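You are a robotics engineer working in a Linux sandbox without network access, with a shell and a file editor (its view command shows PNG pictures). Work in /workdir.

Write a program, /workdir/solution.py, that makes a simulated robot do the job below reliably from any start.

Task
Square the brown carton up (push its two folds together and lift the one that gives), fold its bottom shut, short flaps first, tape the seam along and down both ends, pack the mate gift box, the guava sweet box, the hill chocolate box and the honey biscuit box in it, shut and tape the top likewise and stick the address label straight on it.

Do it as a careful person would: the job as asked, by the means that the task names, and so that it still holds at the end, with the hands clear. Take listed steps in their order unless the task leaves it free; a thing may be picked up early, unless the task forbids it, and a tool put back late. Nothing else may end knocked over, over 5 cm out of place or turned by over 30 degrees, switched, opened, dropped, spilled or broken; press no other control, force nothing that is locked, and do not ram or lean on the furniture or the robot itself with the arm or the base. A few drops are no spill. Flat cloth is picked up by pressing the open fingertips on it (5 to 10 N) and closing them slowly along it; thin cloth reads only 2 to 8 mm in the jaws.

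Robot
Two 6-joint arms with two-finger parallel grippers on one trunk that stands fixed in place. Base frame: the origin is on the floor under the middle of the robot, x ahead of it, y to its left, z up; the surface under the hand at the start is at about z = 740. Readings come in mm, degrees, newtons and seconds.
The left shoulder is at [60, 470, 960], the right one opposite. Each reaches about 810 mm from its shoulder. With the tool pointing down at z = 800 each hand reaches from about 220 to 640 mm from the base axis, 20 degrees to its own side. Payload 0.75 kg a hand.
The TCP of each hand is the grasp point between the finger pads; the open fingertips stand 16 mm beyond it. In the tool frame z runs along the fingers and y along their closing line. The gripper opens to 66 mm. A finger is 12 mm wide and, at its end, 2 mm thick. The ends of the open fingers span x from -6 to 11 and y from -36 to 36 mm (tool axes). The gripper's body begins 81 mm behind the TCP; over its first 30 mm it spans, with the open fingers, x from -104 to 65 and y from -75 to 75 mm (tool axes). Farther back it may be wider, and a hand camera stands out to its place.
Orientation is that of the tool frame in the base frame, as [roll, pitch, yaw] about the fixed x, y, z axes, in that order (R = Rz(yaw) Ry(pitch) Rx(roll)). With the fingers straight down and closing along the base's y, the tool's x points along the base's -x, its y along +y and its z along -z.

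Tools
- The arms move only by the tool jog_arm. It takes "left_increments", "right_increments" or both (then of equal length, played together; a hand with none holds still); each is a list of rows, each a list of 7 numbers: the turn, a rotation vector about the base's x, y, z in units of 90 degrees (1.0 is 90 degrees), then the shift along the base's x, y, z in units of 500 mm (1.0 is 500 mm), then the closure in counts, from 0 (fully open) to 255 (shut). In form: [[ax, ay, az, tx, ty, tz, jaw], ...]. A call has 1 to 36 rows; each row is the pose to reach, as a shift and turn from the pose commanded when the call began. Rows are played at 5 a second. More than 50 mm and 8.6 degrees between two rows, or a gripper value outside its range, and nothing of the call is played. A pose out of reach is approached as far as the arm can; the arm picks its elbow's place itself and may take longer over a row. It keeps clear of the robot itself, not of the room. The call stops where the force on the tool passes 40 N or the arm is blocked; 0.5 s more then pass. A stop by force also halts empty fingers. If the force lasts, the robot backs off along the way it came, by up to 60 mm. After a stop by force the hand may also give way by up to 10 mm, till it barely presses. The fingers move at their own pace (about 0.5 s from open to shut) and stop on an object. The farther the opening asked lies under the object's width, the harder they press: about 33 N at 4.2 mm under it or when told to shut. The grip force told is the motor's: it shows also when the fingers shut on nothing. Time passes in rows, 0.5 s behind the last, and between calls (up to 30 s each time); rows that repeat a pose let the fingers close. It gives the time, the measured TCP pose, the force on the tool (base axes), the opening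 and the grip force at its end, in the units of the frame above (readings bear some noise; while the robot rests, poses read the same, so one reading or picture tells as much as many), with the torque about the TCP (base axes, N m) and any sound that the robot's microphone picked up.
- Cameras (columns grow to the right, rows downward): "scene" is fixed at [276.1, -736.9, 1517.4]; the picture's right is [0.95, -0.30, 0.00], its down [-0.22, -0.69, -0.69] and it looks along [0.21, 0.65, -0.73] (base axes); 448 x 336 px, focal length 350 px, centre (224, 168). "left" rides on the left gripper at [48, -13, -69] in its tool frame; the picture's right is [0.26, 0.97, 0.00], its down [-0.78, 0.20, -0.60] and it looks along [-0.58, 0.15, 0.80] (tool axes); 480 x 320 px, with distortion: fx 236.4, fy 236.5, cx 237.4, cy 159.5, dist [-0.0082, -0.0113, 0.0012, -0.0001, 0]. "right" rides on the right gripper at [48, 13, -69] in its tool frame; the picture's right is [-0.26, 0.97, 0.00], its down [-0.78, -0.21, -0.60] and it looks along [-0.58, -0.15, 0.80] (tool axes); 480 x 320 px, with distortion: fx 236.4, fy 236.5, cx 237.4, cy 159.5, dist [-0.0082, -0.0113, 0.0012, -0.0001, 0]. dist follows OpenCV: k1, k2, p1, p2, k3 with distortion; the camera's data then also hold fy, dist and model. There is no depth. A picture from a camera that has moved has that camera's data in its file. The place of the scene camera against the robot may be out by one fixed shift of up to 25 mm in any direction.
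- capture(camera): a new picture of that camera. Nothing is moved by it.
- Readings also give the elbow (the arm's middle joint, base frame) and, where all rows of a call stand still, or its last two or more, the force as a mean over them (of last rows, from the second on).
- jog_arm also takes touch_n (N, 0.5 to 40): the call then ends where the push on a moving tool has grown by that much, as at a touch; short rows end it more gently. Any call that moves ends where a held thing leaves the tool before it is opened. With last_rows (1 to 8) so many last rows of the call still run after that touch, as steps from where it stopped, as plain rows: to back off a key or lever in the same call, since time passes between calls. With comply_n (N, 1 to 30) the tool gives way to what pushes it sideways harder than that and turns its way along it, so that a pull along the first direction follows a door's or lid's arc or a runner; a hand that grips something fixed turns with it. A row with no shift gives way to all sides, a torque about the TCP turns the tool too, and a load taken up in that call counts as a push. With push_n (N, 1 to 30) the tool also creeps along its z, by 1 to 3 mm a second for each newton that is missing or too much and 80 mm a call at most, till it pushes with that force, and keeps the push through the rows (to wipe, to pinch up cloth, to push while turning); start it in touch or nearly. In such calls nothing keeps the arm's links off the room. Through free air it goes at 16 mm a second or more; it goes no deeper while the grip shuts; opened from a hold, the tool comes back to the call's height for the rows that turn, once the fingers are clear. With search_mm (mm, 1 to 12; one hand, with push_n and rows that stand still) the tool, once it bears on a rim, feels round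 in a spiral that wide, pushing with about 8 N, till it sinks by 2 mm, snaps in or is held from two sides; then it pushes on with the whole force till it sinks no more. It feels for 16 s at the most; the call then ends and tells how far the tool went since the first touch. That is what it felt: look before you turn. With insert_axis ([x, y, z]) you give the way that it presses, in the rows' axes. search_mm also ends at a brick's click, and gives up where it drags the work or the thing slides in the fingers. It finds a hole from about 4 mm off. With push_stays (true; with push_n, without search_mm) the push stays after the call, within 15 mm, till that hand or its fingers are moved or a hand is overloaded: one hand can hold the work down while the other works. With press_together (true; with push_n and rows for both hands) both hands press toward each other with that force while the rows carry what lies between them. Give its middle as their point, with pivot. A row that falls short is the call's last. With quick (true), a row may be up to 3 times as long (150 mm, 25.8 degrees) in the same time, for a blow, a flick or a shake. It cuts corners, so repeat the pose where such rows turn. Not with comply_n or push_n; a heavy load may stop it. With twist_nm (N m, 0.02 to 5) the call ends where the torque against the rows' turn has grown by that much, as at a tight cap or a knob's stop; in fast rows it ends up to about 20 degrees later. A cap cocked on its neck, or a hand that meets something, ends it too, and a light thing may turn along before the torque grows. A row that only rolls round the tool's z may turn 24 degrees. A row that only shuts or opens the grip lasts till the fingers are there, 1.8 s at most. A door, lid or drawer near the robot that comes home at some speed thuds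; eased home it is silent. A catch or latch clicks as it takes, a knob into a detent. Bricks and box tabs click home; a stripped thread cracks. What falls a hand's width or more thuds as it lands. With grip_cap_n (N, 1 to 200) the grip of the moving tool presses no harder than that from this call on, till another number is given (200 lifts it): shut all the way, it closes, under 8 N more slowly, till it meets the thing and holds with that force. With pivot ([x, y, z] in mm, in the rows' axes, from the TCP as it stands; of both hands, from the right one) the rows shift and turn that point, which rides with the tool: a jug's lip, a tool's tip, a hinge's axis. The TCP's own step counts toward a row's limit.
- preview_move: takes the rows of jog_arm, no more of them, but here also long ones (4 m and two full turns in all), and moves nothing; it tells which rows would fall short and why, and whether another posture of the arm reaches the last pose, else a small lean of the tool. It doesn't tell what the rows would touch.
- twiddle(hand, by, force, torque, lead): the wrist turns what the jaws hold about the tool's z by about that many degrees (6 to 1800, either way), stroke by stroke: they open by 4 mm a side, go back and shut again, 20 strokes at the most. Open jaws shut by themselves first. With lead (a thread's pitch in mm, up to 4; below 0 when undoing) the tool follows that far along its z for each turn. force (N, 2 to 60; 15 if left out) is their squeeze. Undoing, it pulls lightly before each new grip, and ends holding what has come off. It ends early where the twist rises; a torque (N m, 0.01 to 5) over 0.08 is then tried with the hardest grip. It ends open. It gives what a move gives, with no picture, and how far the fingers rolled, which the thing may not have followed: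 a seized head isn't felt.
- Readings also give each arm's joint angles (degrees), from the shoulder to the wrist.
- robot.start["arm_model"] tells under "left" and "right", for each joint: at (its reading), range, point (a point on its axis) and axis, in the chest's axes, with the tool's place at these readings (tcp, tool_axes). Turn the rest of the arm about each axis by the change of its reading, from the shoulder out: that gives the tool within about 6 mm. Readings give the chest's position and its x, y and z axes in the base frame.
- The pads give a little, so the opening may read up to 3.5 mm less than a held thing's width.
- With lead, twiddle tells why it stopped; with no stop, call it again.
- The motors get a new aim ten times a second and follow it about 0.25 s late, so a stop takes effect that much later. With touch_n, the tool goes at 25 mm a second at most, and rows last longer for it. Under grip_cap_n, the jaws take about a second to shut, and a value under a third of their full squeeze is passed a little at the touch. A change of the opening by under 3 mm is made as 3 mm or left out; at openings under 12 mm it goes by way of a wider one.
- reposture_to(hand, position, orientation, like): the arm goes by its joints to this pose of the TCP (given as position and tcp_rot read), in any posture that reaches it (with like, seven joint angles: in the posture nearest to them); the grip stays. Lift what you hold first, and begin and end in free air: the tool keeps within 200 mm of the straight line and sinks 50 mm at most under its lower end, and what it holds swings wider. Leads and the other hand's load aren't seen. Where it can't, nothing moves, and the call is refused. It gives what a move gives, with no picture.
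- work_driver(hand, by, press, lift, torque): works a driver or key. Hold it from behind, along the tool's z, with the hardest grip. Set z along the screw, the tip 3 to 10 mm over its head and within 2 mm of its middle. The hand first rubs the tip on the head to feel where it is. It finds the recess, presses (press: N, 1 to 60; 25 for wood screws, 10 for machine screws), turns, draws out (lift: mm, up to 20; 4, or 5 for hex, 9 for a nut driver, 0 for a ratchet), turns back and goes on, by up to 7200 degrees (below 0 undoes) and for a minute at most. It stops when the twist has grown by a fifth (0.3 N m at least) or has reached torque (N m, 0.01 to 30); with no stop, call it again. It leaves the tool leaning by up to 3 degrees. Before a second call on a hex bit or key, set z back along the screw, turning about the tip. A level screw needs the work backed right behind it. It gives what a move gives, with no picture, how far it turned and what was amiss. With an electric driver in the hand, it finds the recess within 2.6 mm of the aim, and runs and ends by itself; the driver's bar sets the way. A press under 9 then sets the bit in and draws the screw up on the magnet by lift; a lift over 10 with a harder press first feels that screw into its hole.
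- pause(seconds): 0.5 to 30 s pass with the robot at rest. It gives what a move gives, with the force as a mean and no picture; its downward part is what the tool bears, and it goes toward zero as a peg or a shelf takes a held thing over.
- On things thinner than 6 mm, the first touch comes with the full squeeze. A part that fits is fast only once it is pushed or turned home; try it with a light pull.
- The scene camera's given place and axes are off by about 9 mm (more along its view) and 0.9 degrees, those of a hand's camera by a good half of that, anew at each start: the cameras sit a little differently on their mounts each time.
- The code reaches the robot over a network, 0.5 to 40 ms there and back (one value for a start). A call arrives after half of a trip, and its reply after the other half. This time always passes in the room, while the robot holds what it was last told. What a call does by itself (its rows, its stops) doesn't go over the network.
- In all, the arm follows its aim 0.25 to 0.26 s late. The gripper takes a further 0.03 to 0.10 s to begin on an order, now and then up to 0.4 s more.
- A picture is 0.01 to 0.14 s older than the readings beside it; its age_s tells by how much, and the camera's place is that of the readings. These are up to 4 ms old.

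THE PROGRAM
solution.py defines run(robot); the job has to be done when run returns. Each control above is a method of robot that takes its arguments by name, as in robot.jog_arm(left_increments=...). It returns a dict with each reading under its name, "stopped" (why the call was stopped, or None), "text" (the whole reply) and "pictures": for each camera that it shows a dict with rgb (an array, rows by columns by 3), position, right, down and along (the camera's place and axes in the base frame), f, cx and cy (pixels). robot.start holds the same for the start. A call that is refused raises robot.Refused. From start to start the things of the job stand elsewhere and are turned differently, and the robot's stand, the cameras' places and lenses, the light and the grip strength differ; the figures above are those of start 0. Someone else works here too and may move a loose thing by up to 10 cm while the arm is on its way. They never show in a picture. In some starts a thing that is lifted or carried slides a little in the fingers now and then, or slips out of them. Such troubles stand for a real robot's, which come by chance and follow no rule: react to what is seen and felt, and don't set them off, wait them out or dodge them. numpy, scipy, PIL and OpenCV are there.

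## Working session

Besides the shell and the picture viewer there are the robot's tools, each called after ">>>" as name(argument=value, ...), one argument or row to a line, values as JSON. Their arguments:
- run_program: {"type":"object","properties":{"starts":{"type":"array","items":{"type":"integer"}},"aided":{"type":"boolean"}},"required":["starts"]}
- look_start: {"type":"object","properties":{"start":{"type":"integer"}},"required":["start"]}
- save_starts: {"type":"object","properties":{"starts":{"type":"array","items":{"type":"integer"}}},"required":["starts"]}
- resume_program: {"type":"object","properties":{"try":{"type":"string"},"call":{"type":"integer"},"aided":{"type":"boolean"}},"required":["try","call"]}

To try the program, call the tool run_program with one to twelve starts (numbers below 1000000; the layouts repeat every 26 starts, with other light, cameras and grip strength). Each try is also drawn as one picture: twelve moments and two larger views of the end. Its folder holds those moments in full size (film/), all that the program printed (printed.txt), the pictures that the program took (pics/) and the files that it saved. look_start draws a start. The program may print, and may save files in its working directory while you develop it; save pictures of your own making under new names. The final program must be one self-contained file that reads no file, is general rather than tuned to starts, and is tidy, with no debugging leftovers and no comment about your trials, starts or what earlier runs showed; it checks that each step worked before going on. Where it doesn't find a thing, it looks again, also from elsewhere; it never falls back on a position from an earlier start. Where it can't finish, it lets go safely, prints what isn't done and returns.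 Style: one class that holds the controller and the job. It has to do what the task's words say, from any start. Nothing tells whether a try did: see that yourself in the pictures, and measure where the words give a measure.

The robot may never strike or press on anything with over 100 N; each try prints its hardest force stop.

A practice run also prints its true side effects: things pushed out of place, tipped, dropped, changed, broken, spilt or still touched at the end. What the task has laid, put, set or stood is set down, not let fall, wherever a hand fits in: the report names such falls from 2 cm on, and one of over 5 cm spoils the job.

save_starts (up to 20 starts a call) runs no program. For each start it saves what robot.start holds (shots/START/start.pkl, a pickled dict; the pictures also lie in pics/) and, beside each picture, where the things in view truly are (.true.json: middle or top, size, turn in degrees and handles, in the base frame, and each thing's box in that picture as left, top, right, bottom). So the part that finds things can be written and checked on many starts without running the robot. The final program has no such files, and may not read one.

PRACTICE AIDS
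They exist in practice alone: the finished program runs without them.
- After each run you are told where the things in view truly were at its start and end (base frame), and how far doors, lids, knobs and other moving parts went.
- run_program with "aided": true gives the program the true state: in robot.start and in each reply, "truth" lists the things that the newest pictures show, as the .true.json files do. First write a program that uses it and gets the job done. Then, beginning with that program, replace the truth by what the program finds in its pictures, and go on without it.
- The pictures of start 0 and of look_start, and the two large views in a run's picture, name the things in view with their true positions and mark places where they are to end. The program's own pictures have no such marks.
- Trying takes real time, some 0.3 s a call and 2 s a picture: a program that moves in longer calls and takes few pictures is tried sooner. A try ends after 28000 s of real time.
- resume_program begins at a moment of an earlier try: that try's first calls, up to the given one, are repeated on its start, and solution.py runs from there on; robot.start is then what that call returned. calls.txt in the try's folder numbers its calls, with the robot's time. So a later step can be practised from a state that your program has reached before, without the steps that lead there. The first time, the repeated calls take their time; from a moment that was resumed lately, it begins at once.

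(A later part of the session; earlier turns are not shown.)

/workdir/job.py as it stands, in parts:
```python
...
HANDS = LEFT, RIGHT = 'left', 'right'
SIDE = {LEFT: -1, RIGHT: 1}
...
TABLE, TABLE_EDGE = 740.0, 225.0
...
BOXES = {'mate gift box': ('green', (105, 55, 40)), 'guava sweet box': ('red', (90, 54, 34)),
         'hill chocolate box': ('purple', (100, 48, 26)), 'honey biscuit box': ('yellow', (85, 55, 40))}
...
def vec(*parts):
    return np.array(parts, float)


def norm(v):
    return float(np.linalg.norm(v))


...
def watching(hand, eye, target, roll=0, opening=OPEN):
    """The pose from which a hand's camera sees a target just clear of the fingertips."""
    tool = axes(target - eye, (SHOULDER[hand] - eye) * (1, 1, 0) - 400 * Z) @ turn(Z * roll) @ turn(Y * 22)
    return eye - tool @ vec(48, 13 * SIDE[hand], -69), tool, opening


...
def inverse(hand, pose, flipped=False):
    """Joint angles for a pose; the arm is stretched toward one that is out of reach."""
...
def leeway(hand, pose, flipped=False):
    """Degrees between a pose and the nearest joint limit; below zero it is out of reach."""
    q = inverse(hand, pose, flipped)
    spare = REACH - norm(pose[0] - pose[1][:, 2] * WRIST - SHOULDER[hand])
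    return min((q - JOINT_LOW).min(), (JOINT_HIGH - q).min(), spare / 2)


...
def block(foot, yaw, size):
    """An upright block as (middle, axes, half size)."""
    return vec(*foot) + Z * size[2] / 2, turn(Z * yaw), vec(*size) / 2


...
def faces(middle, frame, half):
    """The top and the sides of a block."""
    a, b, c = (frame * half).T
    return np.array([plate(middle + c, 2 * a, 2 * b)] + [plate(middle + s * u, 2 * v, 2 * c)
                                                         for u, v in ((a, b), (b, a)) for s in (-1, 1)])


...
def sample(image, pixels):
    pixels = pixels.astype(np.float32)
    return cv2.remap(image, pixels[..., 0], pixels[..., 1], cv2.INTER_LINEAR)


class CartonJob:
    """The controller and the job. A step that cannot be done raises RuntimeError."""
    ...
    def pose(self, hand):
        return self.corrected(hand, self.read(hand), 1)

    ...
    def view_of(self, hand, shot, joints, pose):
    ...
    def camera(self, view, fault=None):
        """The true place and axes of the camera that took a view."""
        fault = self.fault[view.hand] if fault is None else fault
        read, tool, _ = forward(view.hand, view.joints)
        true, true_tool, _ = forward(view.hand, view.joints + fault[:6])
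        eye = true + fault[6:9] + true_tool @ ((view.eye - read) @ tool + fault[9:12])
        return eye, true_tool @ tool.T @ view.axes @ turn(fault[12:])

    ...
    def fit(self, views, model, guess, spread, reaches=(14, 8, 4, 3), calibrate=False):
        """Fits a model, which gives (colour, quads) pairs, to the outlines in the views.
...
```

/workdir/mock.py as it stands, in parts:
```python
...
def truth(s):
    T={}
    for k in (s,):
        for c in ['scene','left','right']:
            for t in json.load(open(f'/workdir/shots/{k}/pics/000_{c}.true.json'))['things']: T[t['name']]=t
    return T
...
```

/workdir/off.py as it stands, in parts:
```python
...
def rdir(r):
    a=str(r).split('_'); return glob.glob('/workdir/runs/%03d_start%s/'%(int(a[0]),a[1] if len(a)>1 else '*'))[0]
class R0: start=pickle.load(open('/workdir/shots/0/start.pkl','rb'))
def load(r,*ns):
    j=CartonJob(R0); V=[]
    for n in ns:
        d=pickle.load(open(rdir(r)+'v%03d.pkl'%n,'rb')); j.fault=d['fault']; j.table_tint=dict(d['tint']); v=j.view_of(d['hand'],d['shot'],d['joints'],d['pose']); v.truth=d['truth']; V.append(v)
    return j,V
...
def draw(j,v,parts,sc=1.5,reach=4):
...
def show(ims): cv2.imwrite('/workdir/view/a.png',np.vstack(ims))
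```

View /workdir/view/a.png

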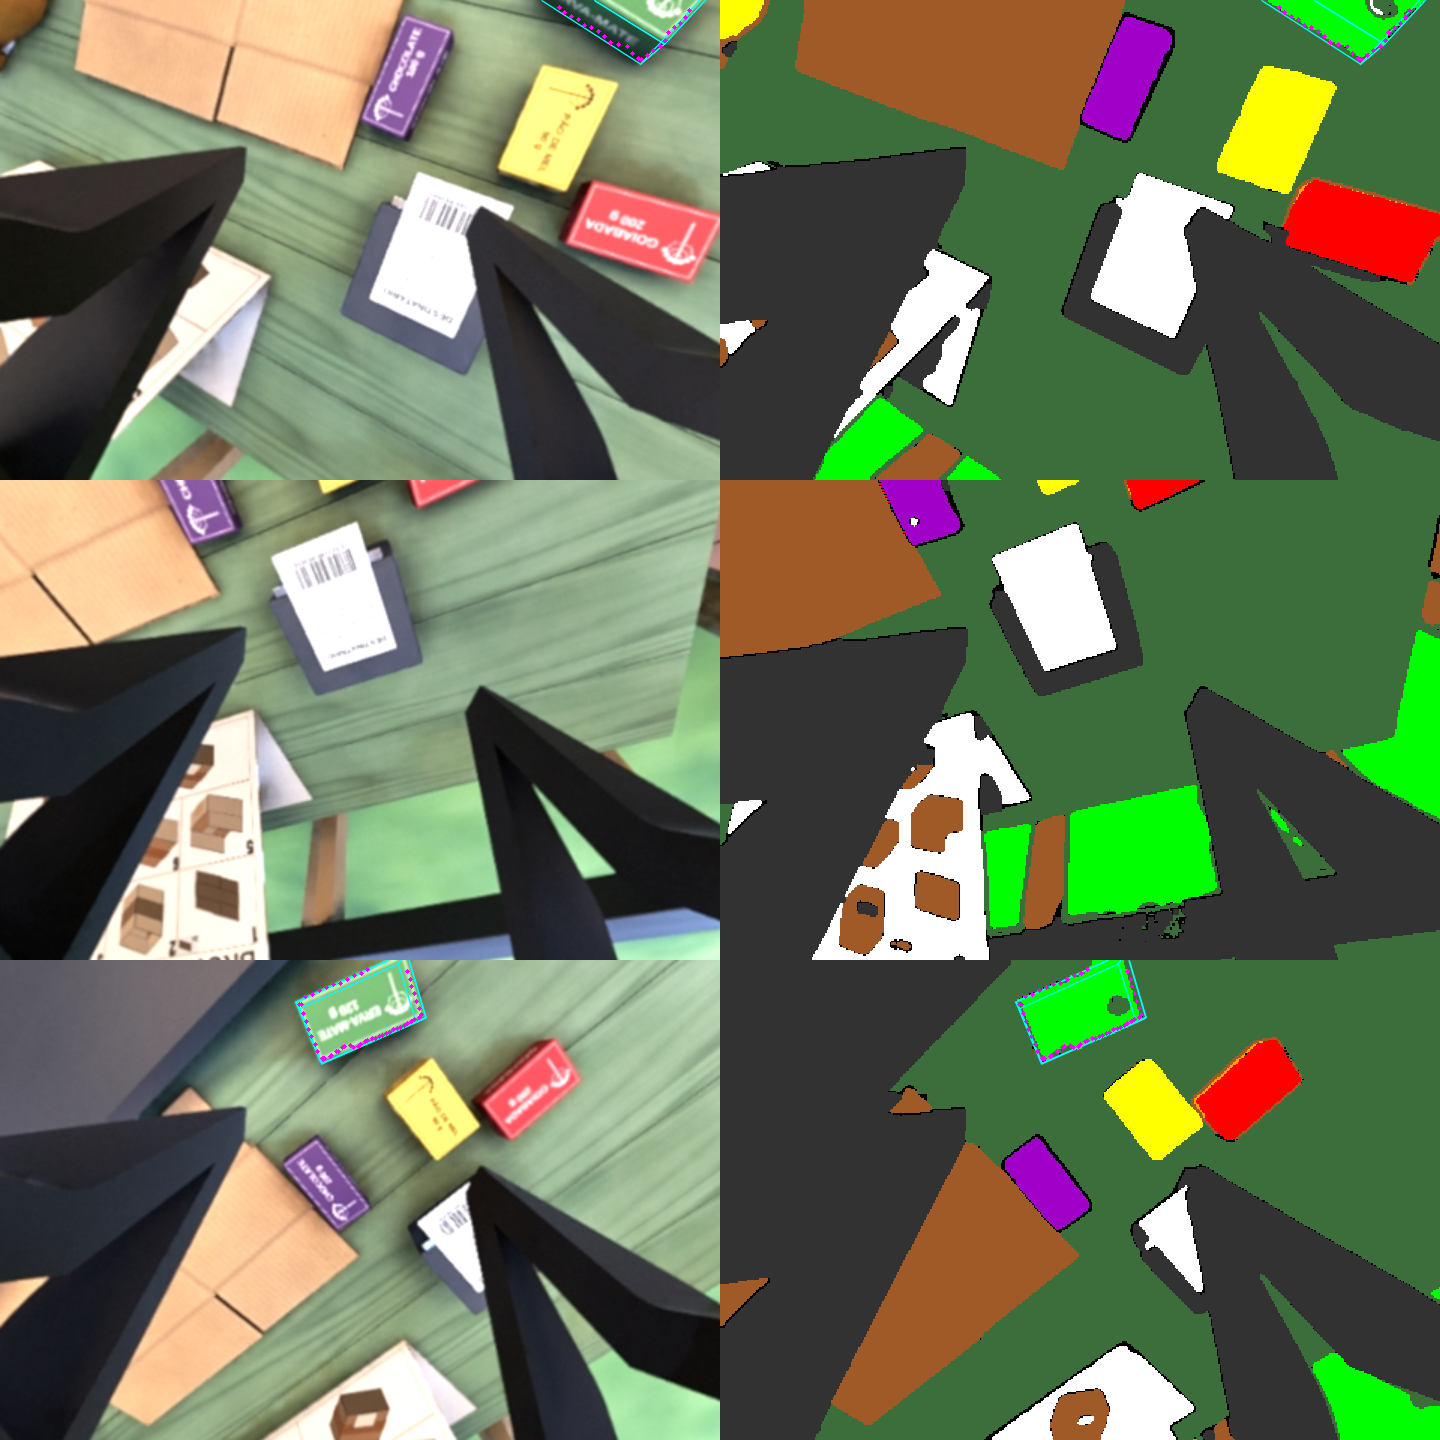

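```bash
cd /workdir; cat > t2.py <<'E'
from off import *
j,V=load('089_16',22)
v=V[0]
im=draw(j,v,[('green',faces(*block((248,235,TABLE),72,BOXES['mate gift box'][1])))],6)
show([np.hstack([im[:480,1100:1800],im[:480,2880+1100:2880+1800]])])
E
python3 t2.py; grep -h 'fit.*seek_box' runs/089_start{9,13,18}/log.txt | grep -v 'agree 0.00' | awk '{print $2,$NF}' | sed 's/.*>\(.*>seek_box\):[0-9]*/\1/' | sort | uniq -c | sort -k2,2 -k3,3n | awk '{printf "%s %s x%s; ",$2,$3,$1}'
```

```text
found 63 expected 69
see_boxes:749>seek_box 0.92 x1; see_boxes:749>seek_box 0.95 x2; see_boxes:749>seek_box 0.98 x3; see_boxes:749>seek_box 1.00 x76; study:704>seek_box 0.50 x1; study:704>seek_box 0.78 x1; study:704>seek_box 0.85 x1; study:704>seek_box 0.86 x2; study:704>seek_box 0.91 x1; study:704>seek_box 0.92 x1; study:704>seek_box 0.94 x1; study:704>seek_box 0.96 x3; study:704>seek_box 0.97 x1; study:704>seek_box 1.00 x1; take_box:867>seek_box 0.91 x1; take_box:867>seek_box 0.93 x1; take_box:867>seek_box 0.95 x1; take_box:867>seek_box 0.99 x1; take_box:867>seek_box 1.00 x3; 
```

View /workdir/view/a.png

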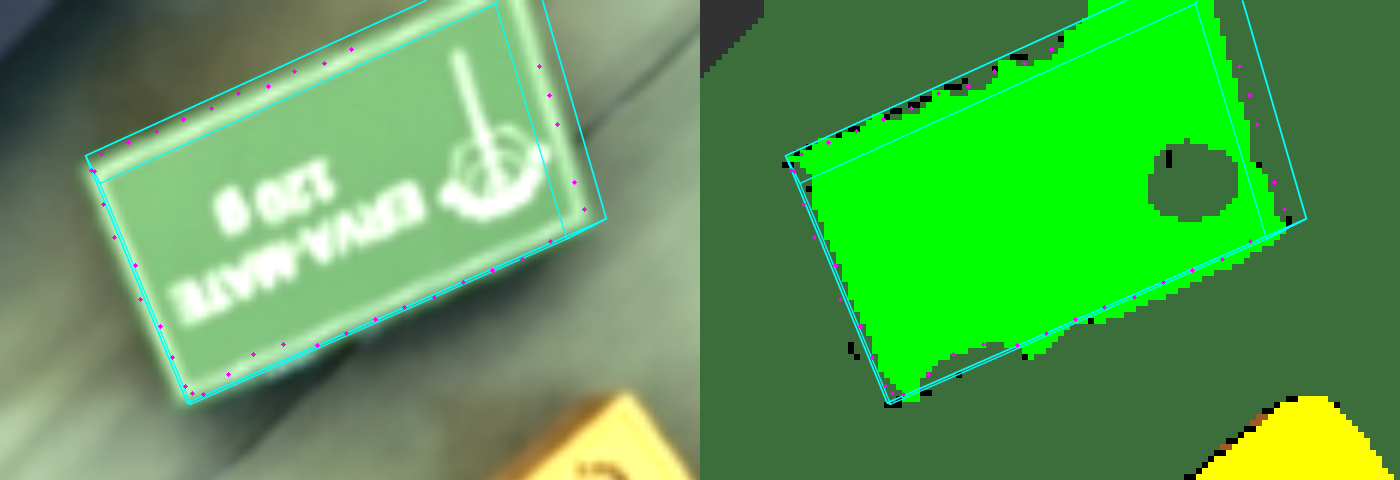

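```bash
cd /workdir; cat > t2.py <<'E'
from off import *
import json,collections
S=collections.defaultdict(set)
for s in range(26):
    for c in ['scene','left','right']:
        for t in json.load(open(f'/workdir/shots/{s}/pics/000_{c}.true.json'))['things']:
            if 'size' in t and ('box' in t['name'] or 'label' in t['name']): S[t['name']].add(tuple(t['size']))
print(dict(S))
j,V=load('089_16',8,22,11,2)
print(j.fault)
for v in V:
  for n,(c,size) in BOXES.items():
    if n in v.truth:
        t=v.truth[n]
        r=j.fit([v],lambda w:[(c,faces(*block(w[:3],w[3],size)))],(t['centre'][0]+2,t['centre'][1]+5,TABLE,t['yaw']),(20,20,20,10))
        print(n,t['centre'],r[0],r[1],round(r[2],2),j.camera(v)[0])
E
python3 t2.py
```

```text
{'mate gift box': {(105.0, 55.0, 40.0)}, 'guava sweet box': {(90.0, 54.0, 34.0)}, 'hill chocolate box': {(100.0, 48.0, 26.0)}, 'honey biscuit box': {(85.0, 55.0, 40.0)}, 'address label': {(76.0, 114.0, 0.0)}, 'label feeder': {(120.0, 118.0, 75.0)}}
{'left': array([0., 0., 0., 0., 0., 0., 0., 0., 0., 0., 0., 0., 0., 0., 0.]), 'right': array([0., 0., 0., 0., 0., 0., 0., 0., 0., 0., 0., 0., 0., 0., 0.])}
mate gift box [247.0, 227.0, 760.0] [ 249.   232.   740.  -109.2] [10.1 19.1 18.3  1.6] 0.38 [ 440.9  201.7 1109. ]
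guava sweet box [417.0, 314.0, 757.0] [416.3 302.4 722.6 -88.7] [0.9 1.9 7.1 1.1] 0.73 [ 440.9  201.7 1109. ]
hill chocolate box [356.0, 89.0, 753.0] [352.4  92.  739.9 174. ] [ 3.8 13.7  6.6  6.4] 0.15 [ 440.9  201.7 1109. ]
honey biscuit box [365.0, 225.0, 760.0] [360.9 230.2 732.4  -1.3] [ 1.7 20.   4.8  3. ] 0.17 [ 440.9  201.7 1109. ]
mate gift box [247.0, 227.0, 760.0] [ 223.6  216.1  714.6 -110.2] [0.8 0.8 4.1 1.1] 0.94 [ 268.   180.2 1137.4]
guava sweet box [417.0, 314.0, 757.0] [401.4 301.3 710.6 -87.3] [2.1 2.3 5.6 1.3] 0.98 [ 268.   180.2 1137.4]
hill chocolate box [356.0, 89.0, 753.0] [335.8  66.4 721.6 174.2] [1.4 2.1 5.8 1.4] 1.0 [ 268.   180.2 1137.4]
honey biscuit box [365.0, 225.0, 760.0] [342.4 209.1 737.9  -0.8] [1.2 0.5 4.  0.9] 0.98 [ 268.   180.2 1137.4]
mate gift box [247.0, 227.0, 760.0] [ 249.  232.  740. -108.] [20. 20. 20. 10.] 0 [ 332.2  330.2 1128.6]
guava sweet box [417.0, 314.0, 757.0] [411.5 312.3 721.6 -87.1] [2.8 4.3 9.7 2.2] 0.4 [ 332.2  330.2 1128.6]
hill chocolate box [356.0, 89.0, 753.0] [358.  94. 740. 175.] [20. 20. 20. 10.] 0 [ 332.2  330.2 1128.6]
honey biscuit box [365.0, 225.0, 760.0] [355.7 202.5 747.1   0.3] [0.5 1.7 3.6 1.1] 0.91 [ 332.2  330.2 1128.6]
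mate gift box [247.0, 227.0, 760.0] [ 249.  232.  740. -108.] [20. 20. 20. 10.] 0 [ 288.7  258.5 1198.1]
guava sweet box [417.0, 314.0, 757.0] [400.  293.  723.8 -87.9] [1.6 0.8 5.1 1.3] 0.92 [ 288.7  258.5 1198.1]
hill chocolate box [356.0, 89.0, 753.0] [331.6  61.9 731.5 174.3] [1.  3.4 6.8 1.5] 0.86 [ 288.7  258.5 1198.1]
honey biscuit box [365.0, 225.0, 760.0] [344.7 205.  736.7  -1.1] [1.1 1.  5.5 1.3] 1.0 [ 288.7  258.5 1198.1]
```

```bash
cd /workdir; cat > t2.py <<'E'
from off import *
j=CartonJob(R0)
d=pickle.load(open(rdir('089_16')+'v002.pkl','rb')); d2=pickle.load(open(rdir('089_16')+'v003.pkl','rb'))
def vis(hand,pose):
    s=SIDE[hand]; ax=np.column_stack([(-.26*s,.97,0),(-.78,-.205*s,-.6),(-.58,-.15*s,.8)])
    eye=pose[0]+pose[1]@vec(48,13*s,-69); r=(j.cells+30*Z-eye)@pose[1]@ax; p=r[...,:2]/np.maximum(r[...,2:],1)*236+(238,160)
    v=j.view_of(hand,(d if hand==LEFT else d2)['shot'],(d if hand==LEFT else d2)['joints'],(d if hand==LEFT else d2)['pose'])
    m=1-v.masks['hidden']; m[:8]=0; m[:,:8]=0; m[:,-8:]=0
    return sample(m,p)*(r[...,2]>0)*(np.linalg.norm(r,axis=2)<620)
def cov(st):
    C=0
    for h in HANDS:
        for e,t,roll in st[h]:
            p=watching(h,vec(*e),vec(*t,TABLE),roll); print(h,e,t,round(leeway(h,p)),p[0],inverse(h,p)); C=C+vis(h,p)
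    im=cv2.applyColorMap(np.uint8(np.clip(C*60,0,255)),cv2.COLORMAP_JET)
    im=cv2.resize(im,None,fx=3,fy=3,interpolation=0)
    for x in range(200,800,100): cv2.line(im,(0,(x-140)//4*3),(2000,(x-140)//4*3),(255,255,255),1); cv2.putText(im,str(x),(0,(x-140)//4*3),0,.4,(255,255,255))
    for y in range(-800,520,100): cv2.line(im,((y+820)//4*3,0),((y+820)//4*3,900),(255,255,255),1); cv2.putText(im,str(y),((y+820)//4*3,12),0,.4,(255,255,255))
    return im
A={LEFT: [((290, 260, 1200), (430, 130), 0), ((300, 90, 1120), (400, -110), 60),((440, 200, 1110), (430, -20), -55), ((330, 330, 1130), (430, 260), -20)],
   RIGHT: [((290, -340, 1220), (430, -270), 0), ((400, -480, 1130), (410, -300), 55),((330, -190, 1130), (410, -230), -60), ((370, -540, 1130), (460, -520), 10)]}
B={LEFT: [((290, 260, 1200), (430, 130), 0), ((300, 90, 1120), (400, -110), 60),((400, 170, 1110), (290, -10), -45), ((440, 200, 1110), (430, -20), -55), ((340, 290, 1130), (270, 250), 0)],
   RIGHT: [((290, -340, 1220), (430, -270), 0), ((400, -480, 1130), (410, -300), 55),((330, -190, 1130), (410, -230), -60), ((370, -540, 1130), (460, -520), 10), ((360, -520, 1130), (290, -540), 10)]}
show([cov(A),cov(B)])
E
python3 t2.py
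```

```text
left (290, 260, 1200) (430, 130) 23 [ 334.5  236.5 1131.4] [ 40.3   1.4  74.5   0.2 103.5  -2.2]
left (300, 90, 1120) (400, -110) 30 [ 319.6   32.8 1060.1] [ 66.6  18.2  69.  -19.5  77.  -45.8]
left (440, 200, 1110) (430, -20) 14 [ 455.4  170.6 1031.7] [ 22.8  33.2  55.4  38.7 100.8  26.3]
left (330, 330, 1130) (430, 260) 33 [ 370.2  326.  1055.1] [20.  -0.4 92.   8.3 93.3  9.4]
right (290, -340, 1220) (430, -270) 16 [ 334.5 -331.5 1148. ] [ 27.2  -5.1  79.1  -0.8 110.   -1.5]
right (400, -480, 1130) (410, -300) 16 [ 411.4 -464.5 1047.1] [-14.6  13.3  83.8  29.9 109.5  15.2]
right (330, -190, 1130) (410, -230) 20 [ 357.8 -178.5 1050.4] [ 56.4  20.5  69.1 -26.8 106.  -40.2]
right (370, -540, 1130) (460, -520) 27 [ 402.  -554.  1052.5] [-17.4   5.4  85.6   6.5  99.5  -0.7]
left (290, 260, 1200) (430, 130) 23 [ 334.5  236.5 1131.4] [ 40.3   1.4  74.5   0.2 103.5  -2.2]
left (300, 90, 1120) (400, -110) 30 [ 319.6   32.8 1060.1] [ 66.6  18.2  69.  -19.5  77.  -45.8]
left (400, 170, 1110) (290, -10) 6 [ 399.3  140.3 1030.3] [ 31.1  38.9  46.   36.5 115.6  18.2]
left (440, 200, 1110) (430, -20) 14 [ 455.4  170.6 1031.7] [ 22.8  33.2  55.4  38.7 100.8  26.3]
left (340, 290, 1130) (270, 250) 11 [ 347.5  276.8 1046.3] [ 31.7  15.1  76.7   4.1 114.9 -16.6]
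right (290, -340, 1220) (430, -270) 16 [ 334.5 -331.5 1148. ] [ 27.2  -5.1  79.1  -0.8 110.   -1.5]
right (400, -480, 1130) (410, -300) 16 [ 411.4 -464.5 1047.1] [-14.6  13.3  83.8  29.9 109.5  15.2]
right (330, -190, 1130) (410, -230) 20 [ 357.8 -178.5 1050.4] [ 56.4  20.5  69.1 -26.8 106.  -40.2]
right (370, -540, 1130) (460, -520) 27 [ 402.  -554.  1052.5] [-17.4   5.4  85.6   6.5  99.5  -0.7]
right (360, -520, 1130) (290, -540) 10 [ 356.  -544.3 1048.6] [-14.2   9.3  85.6   0.2 115.6  14.9]
```

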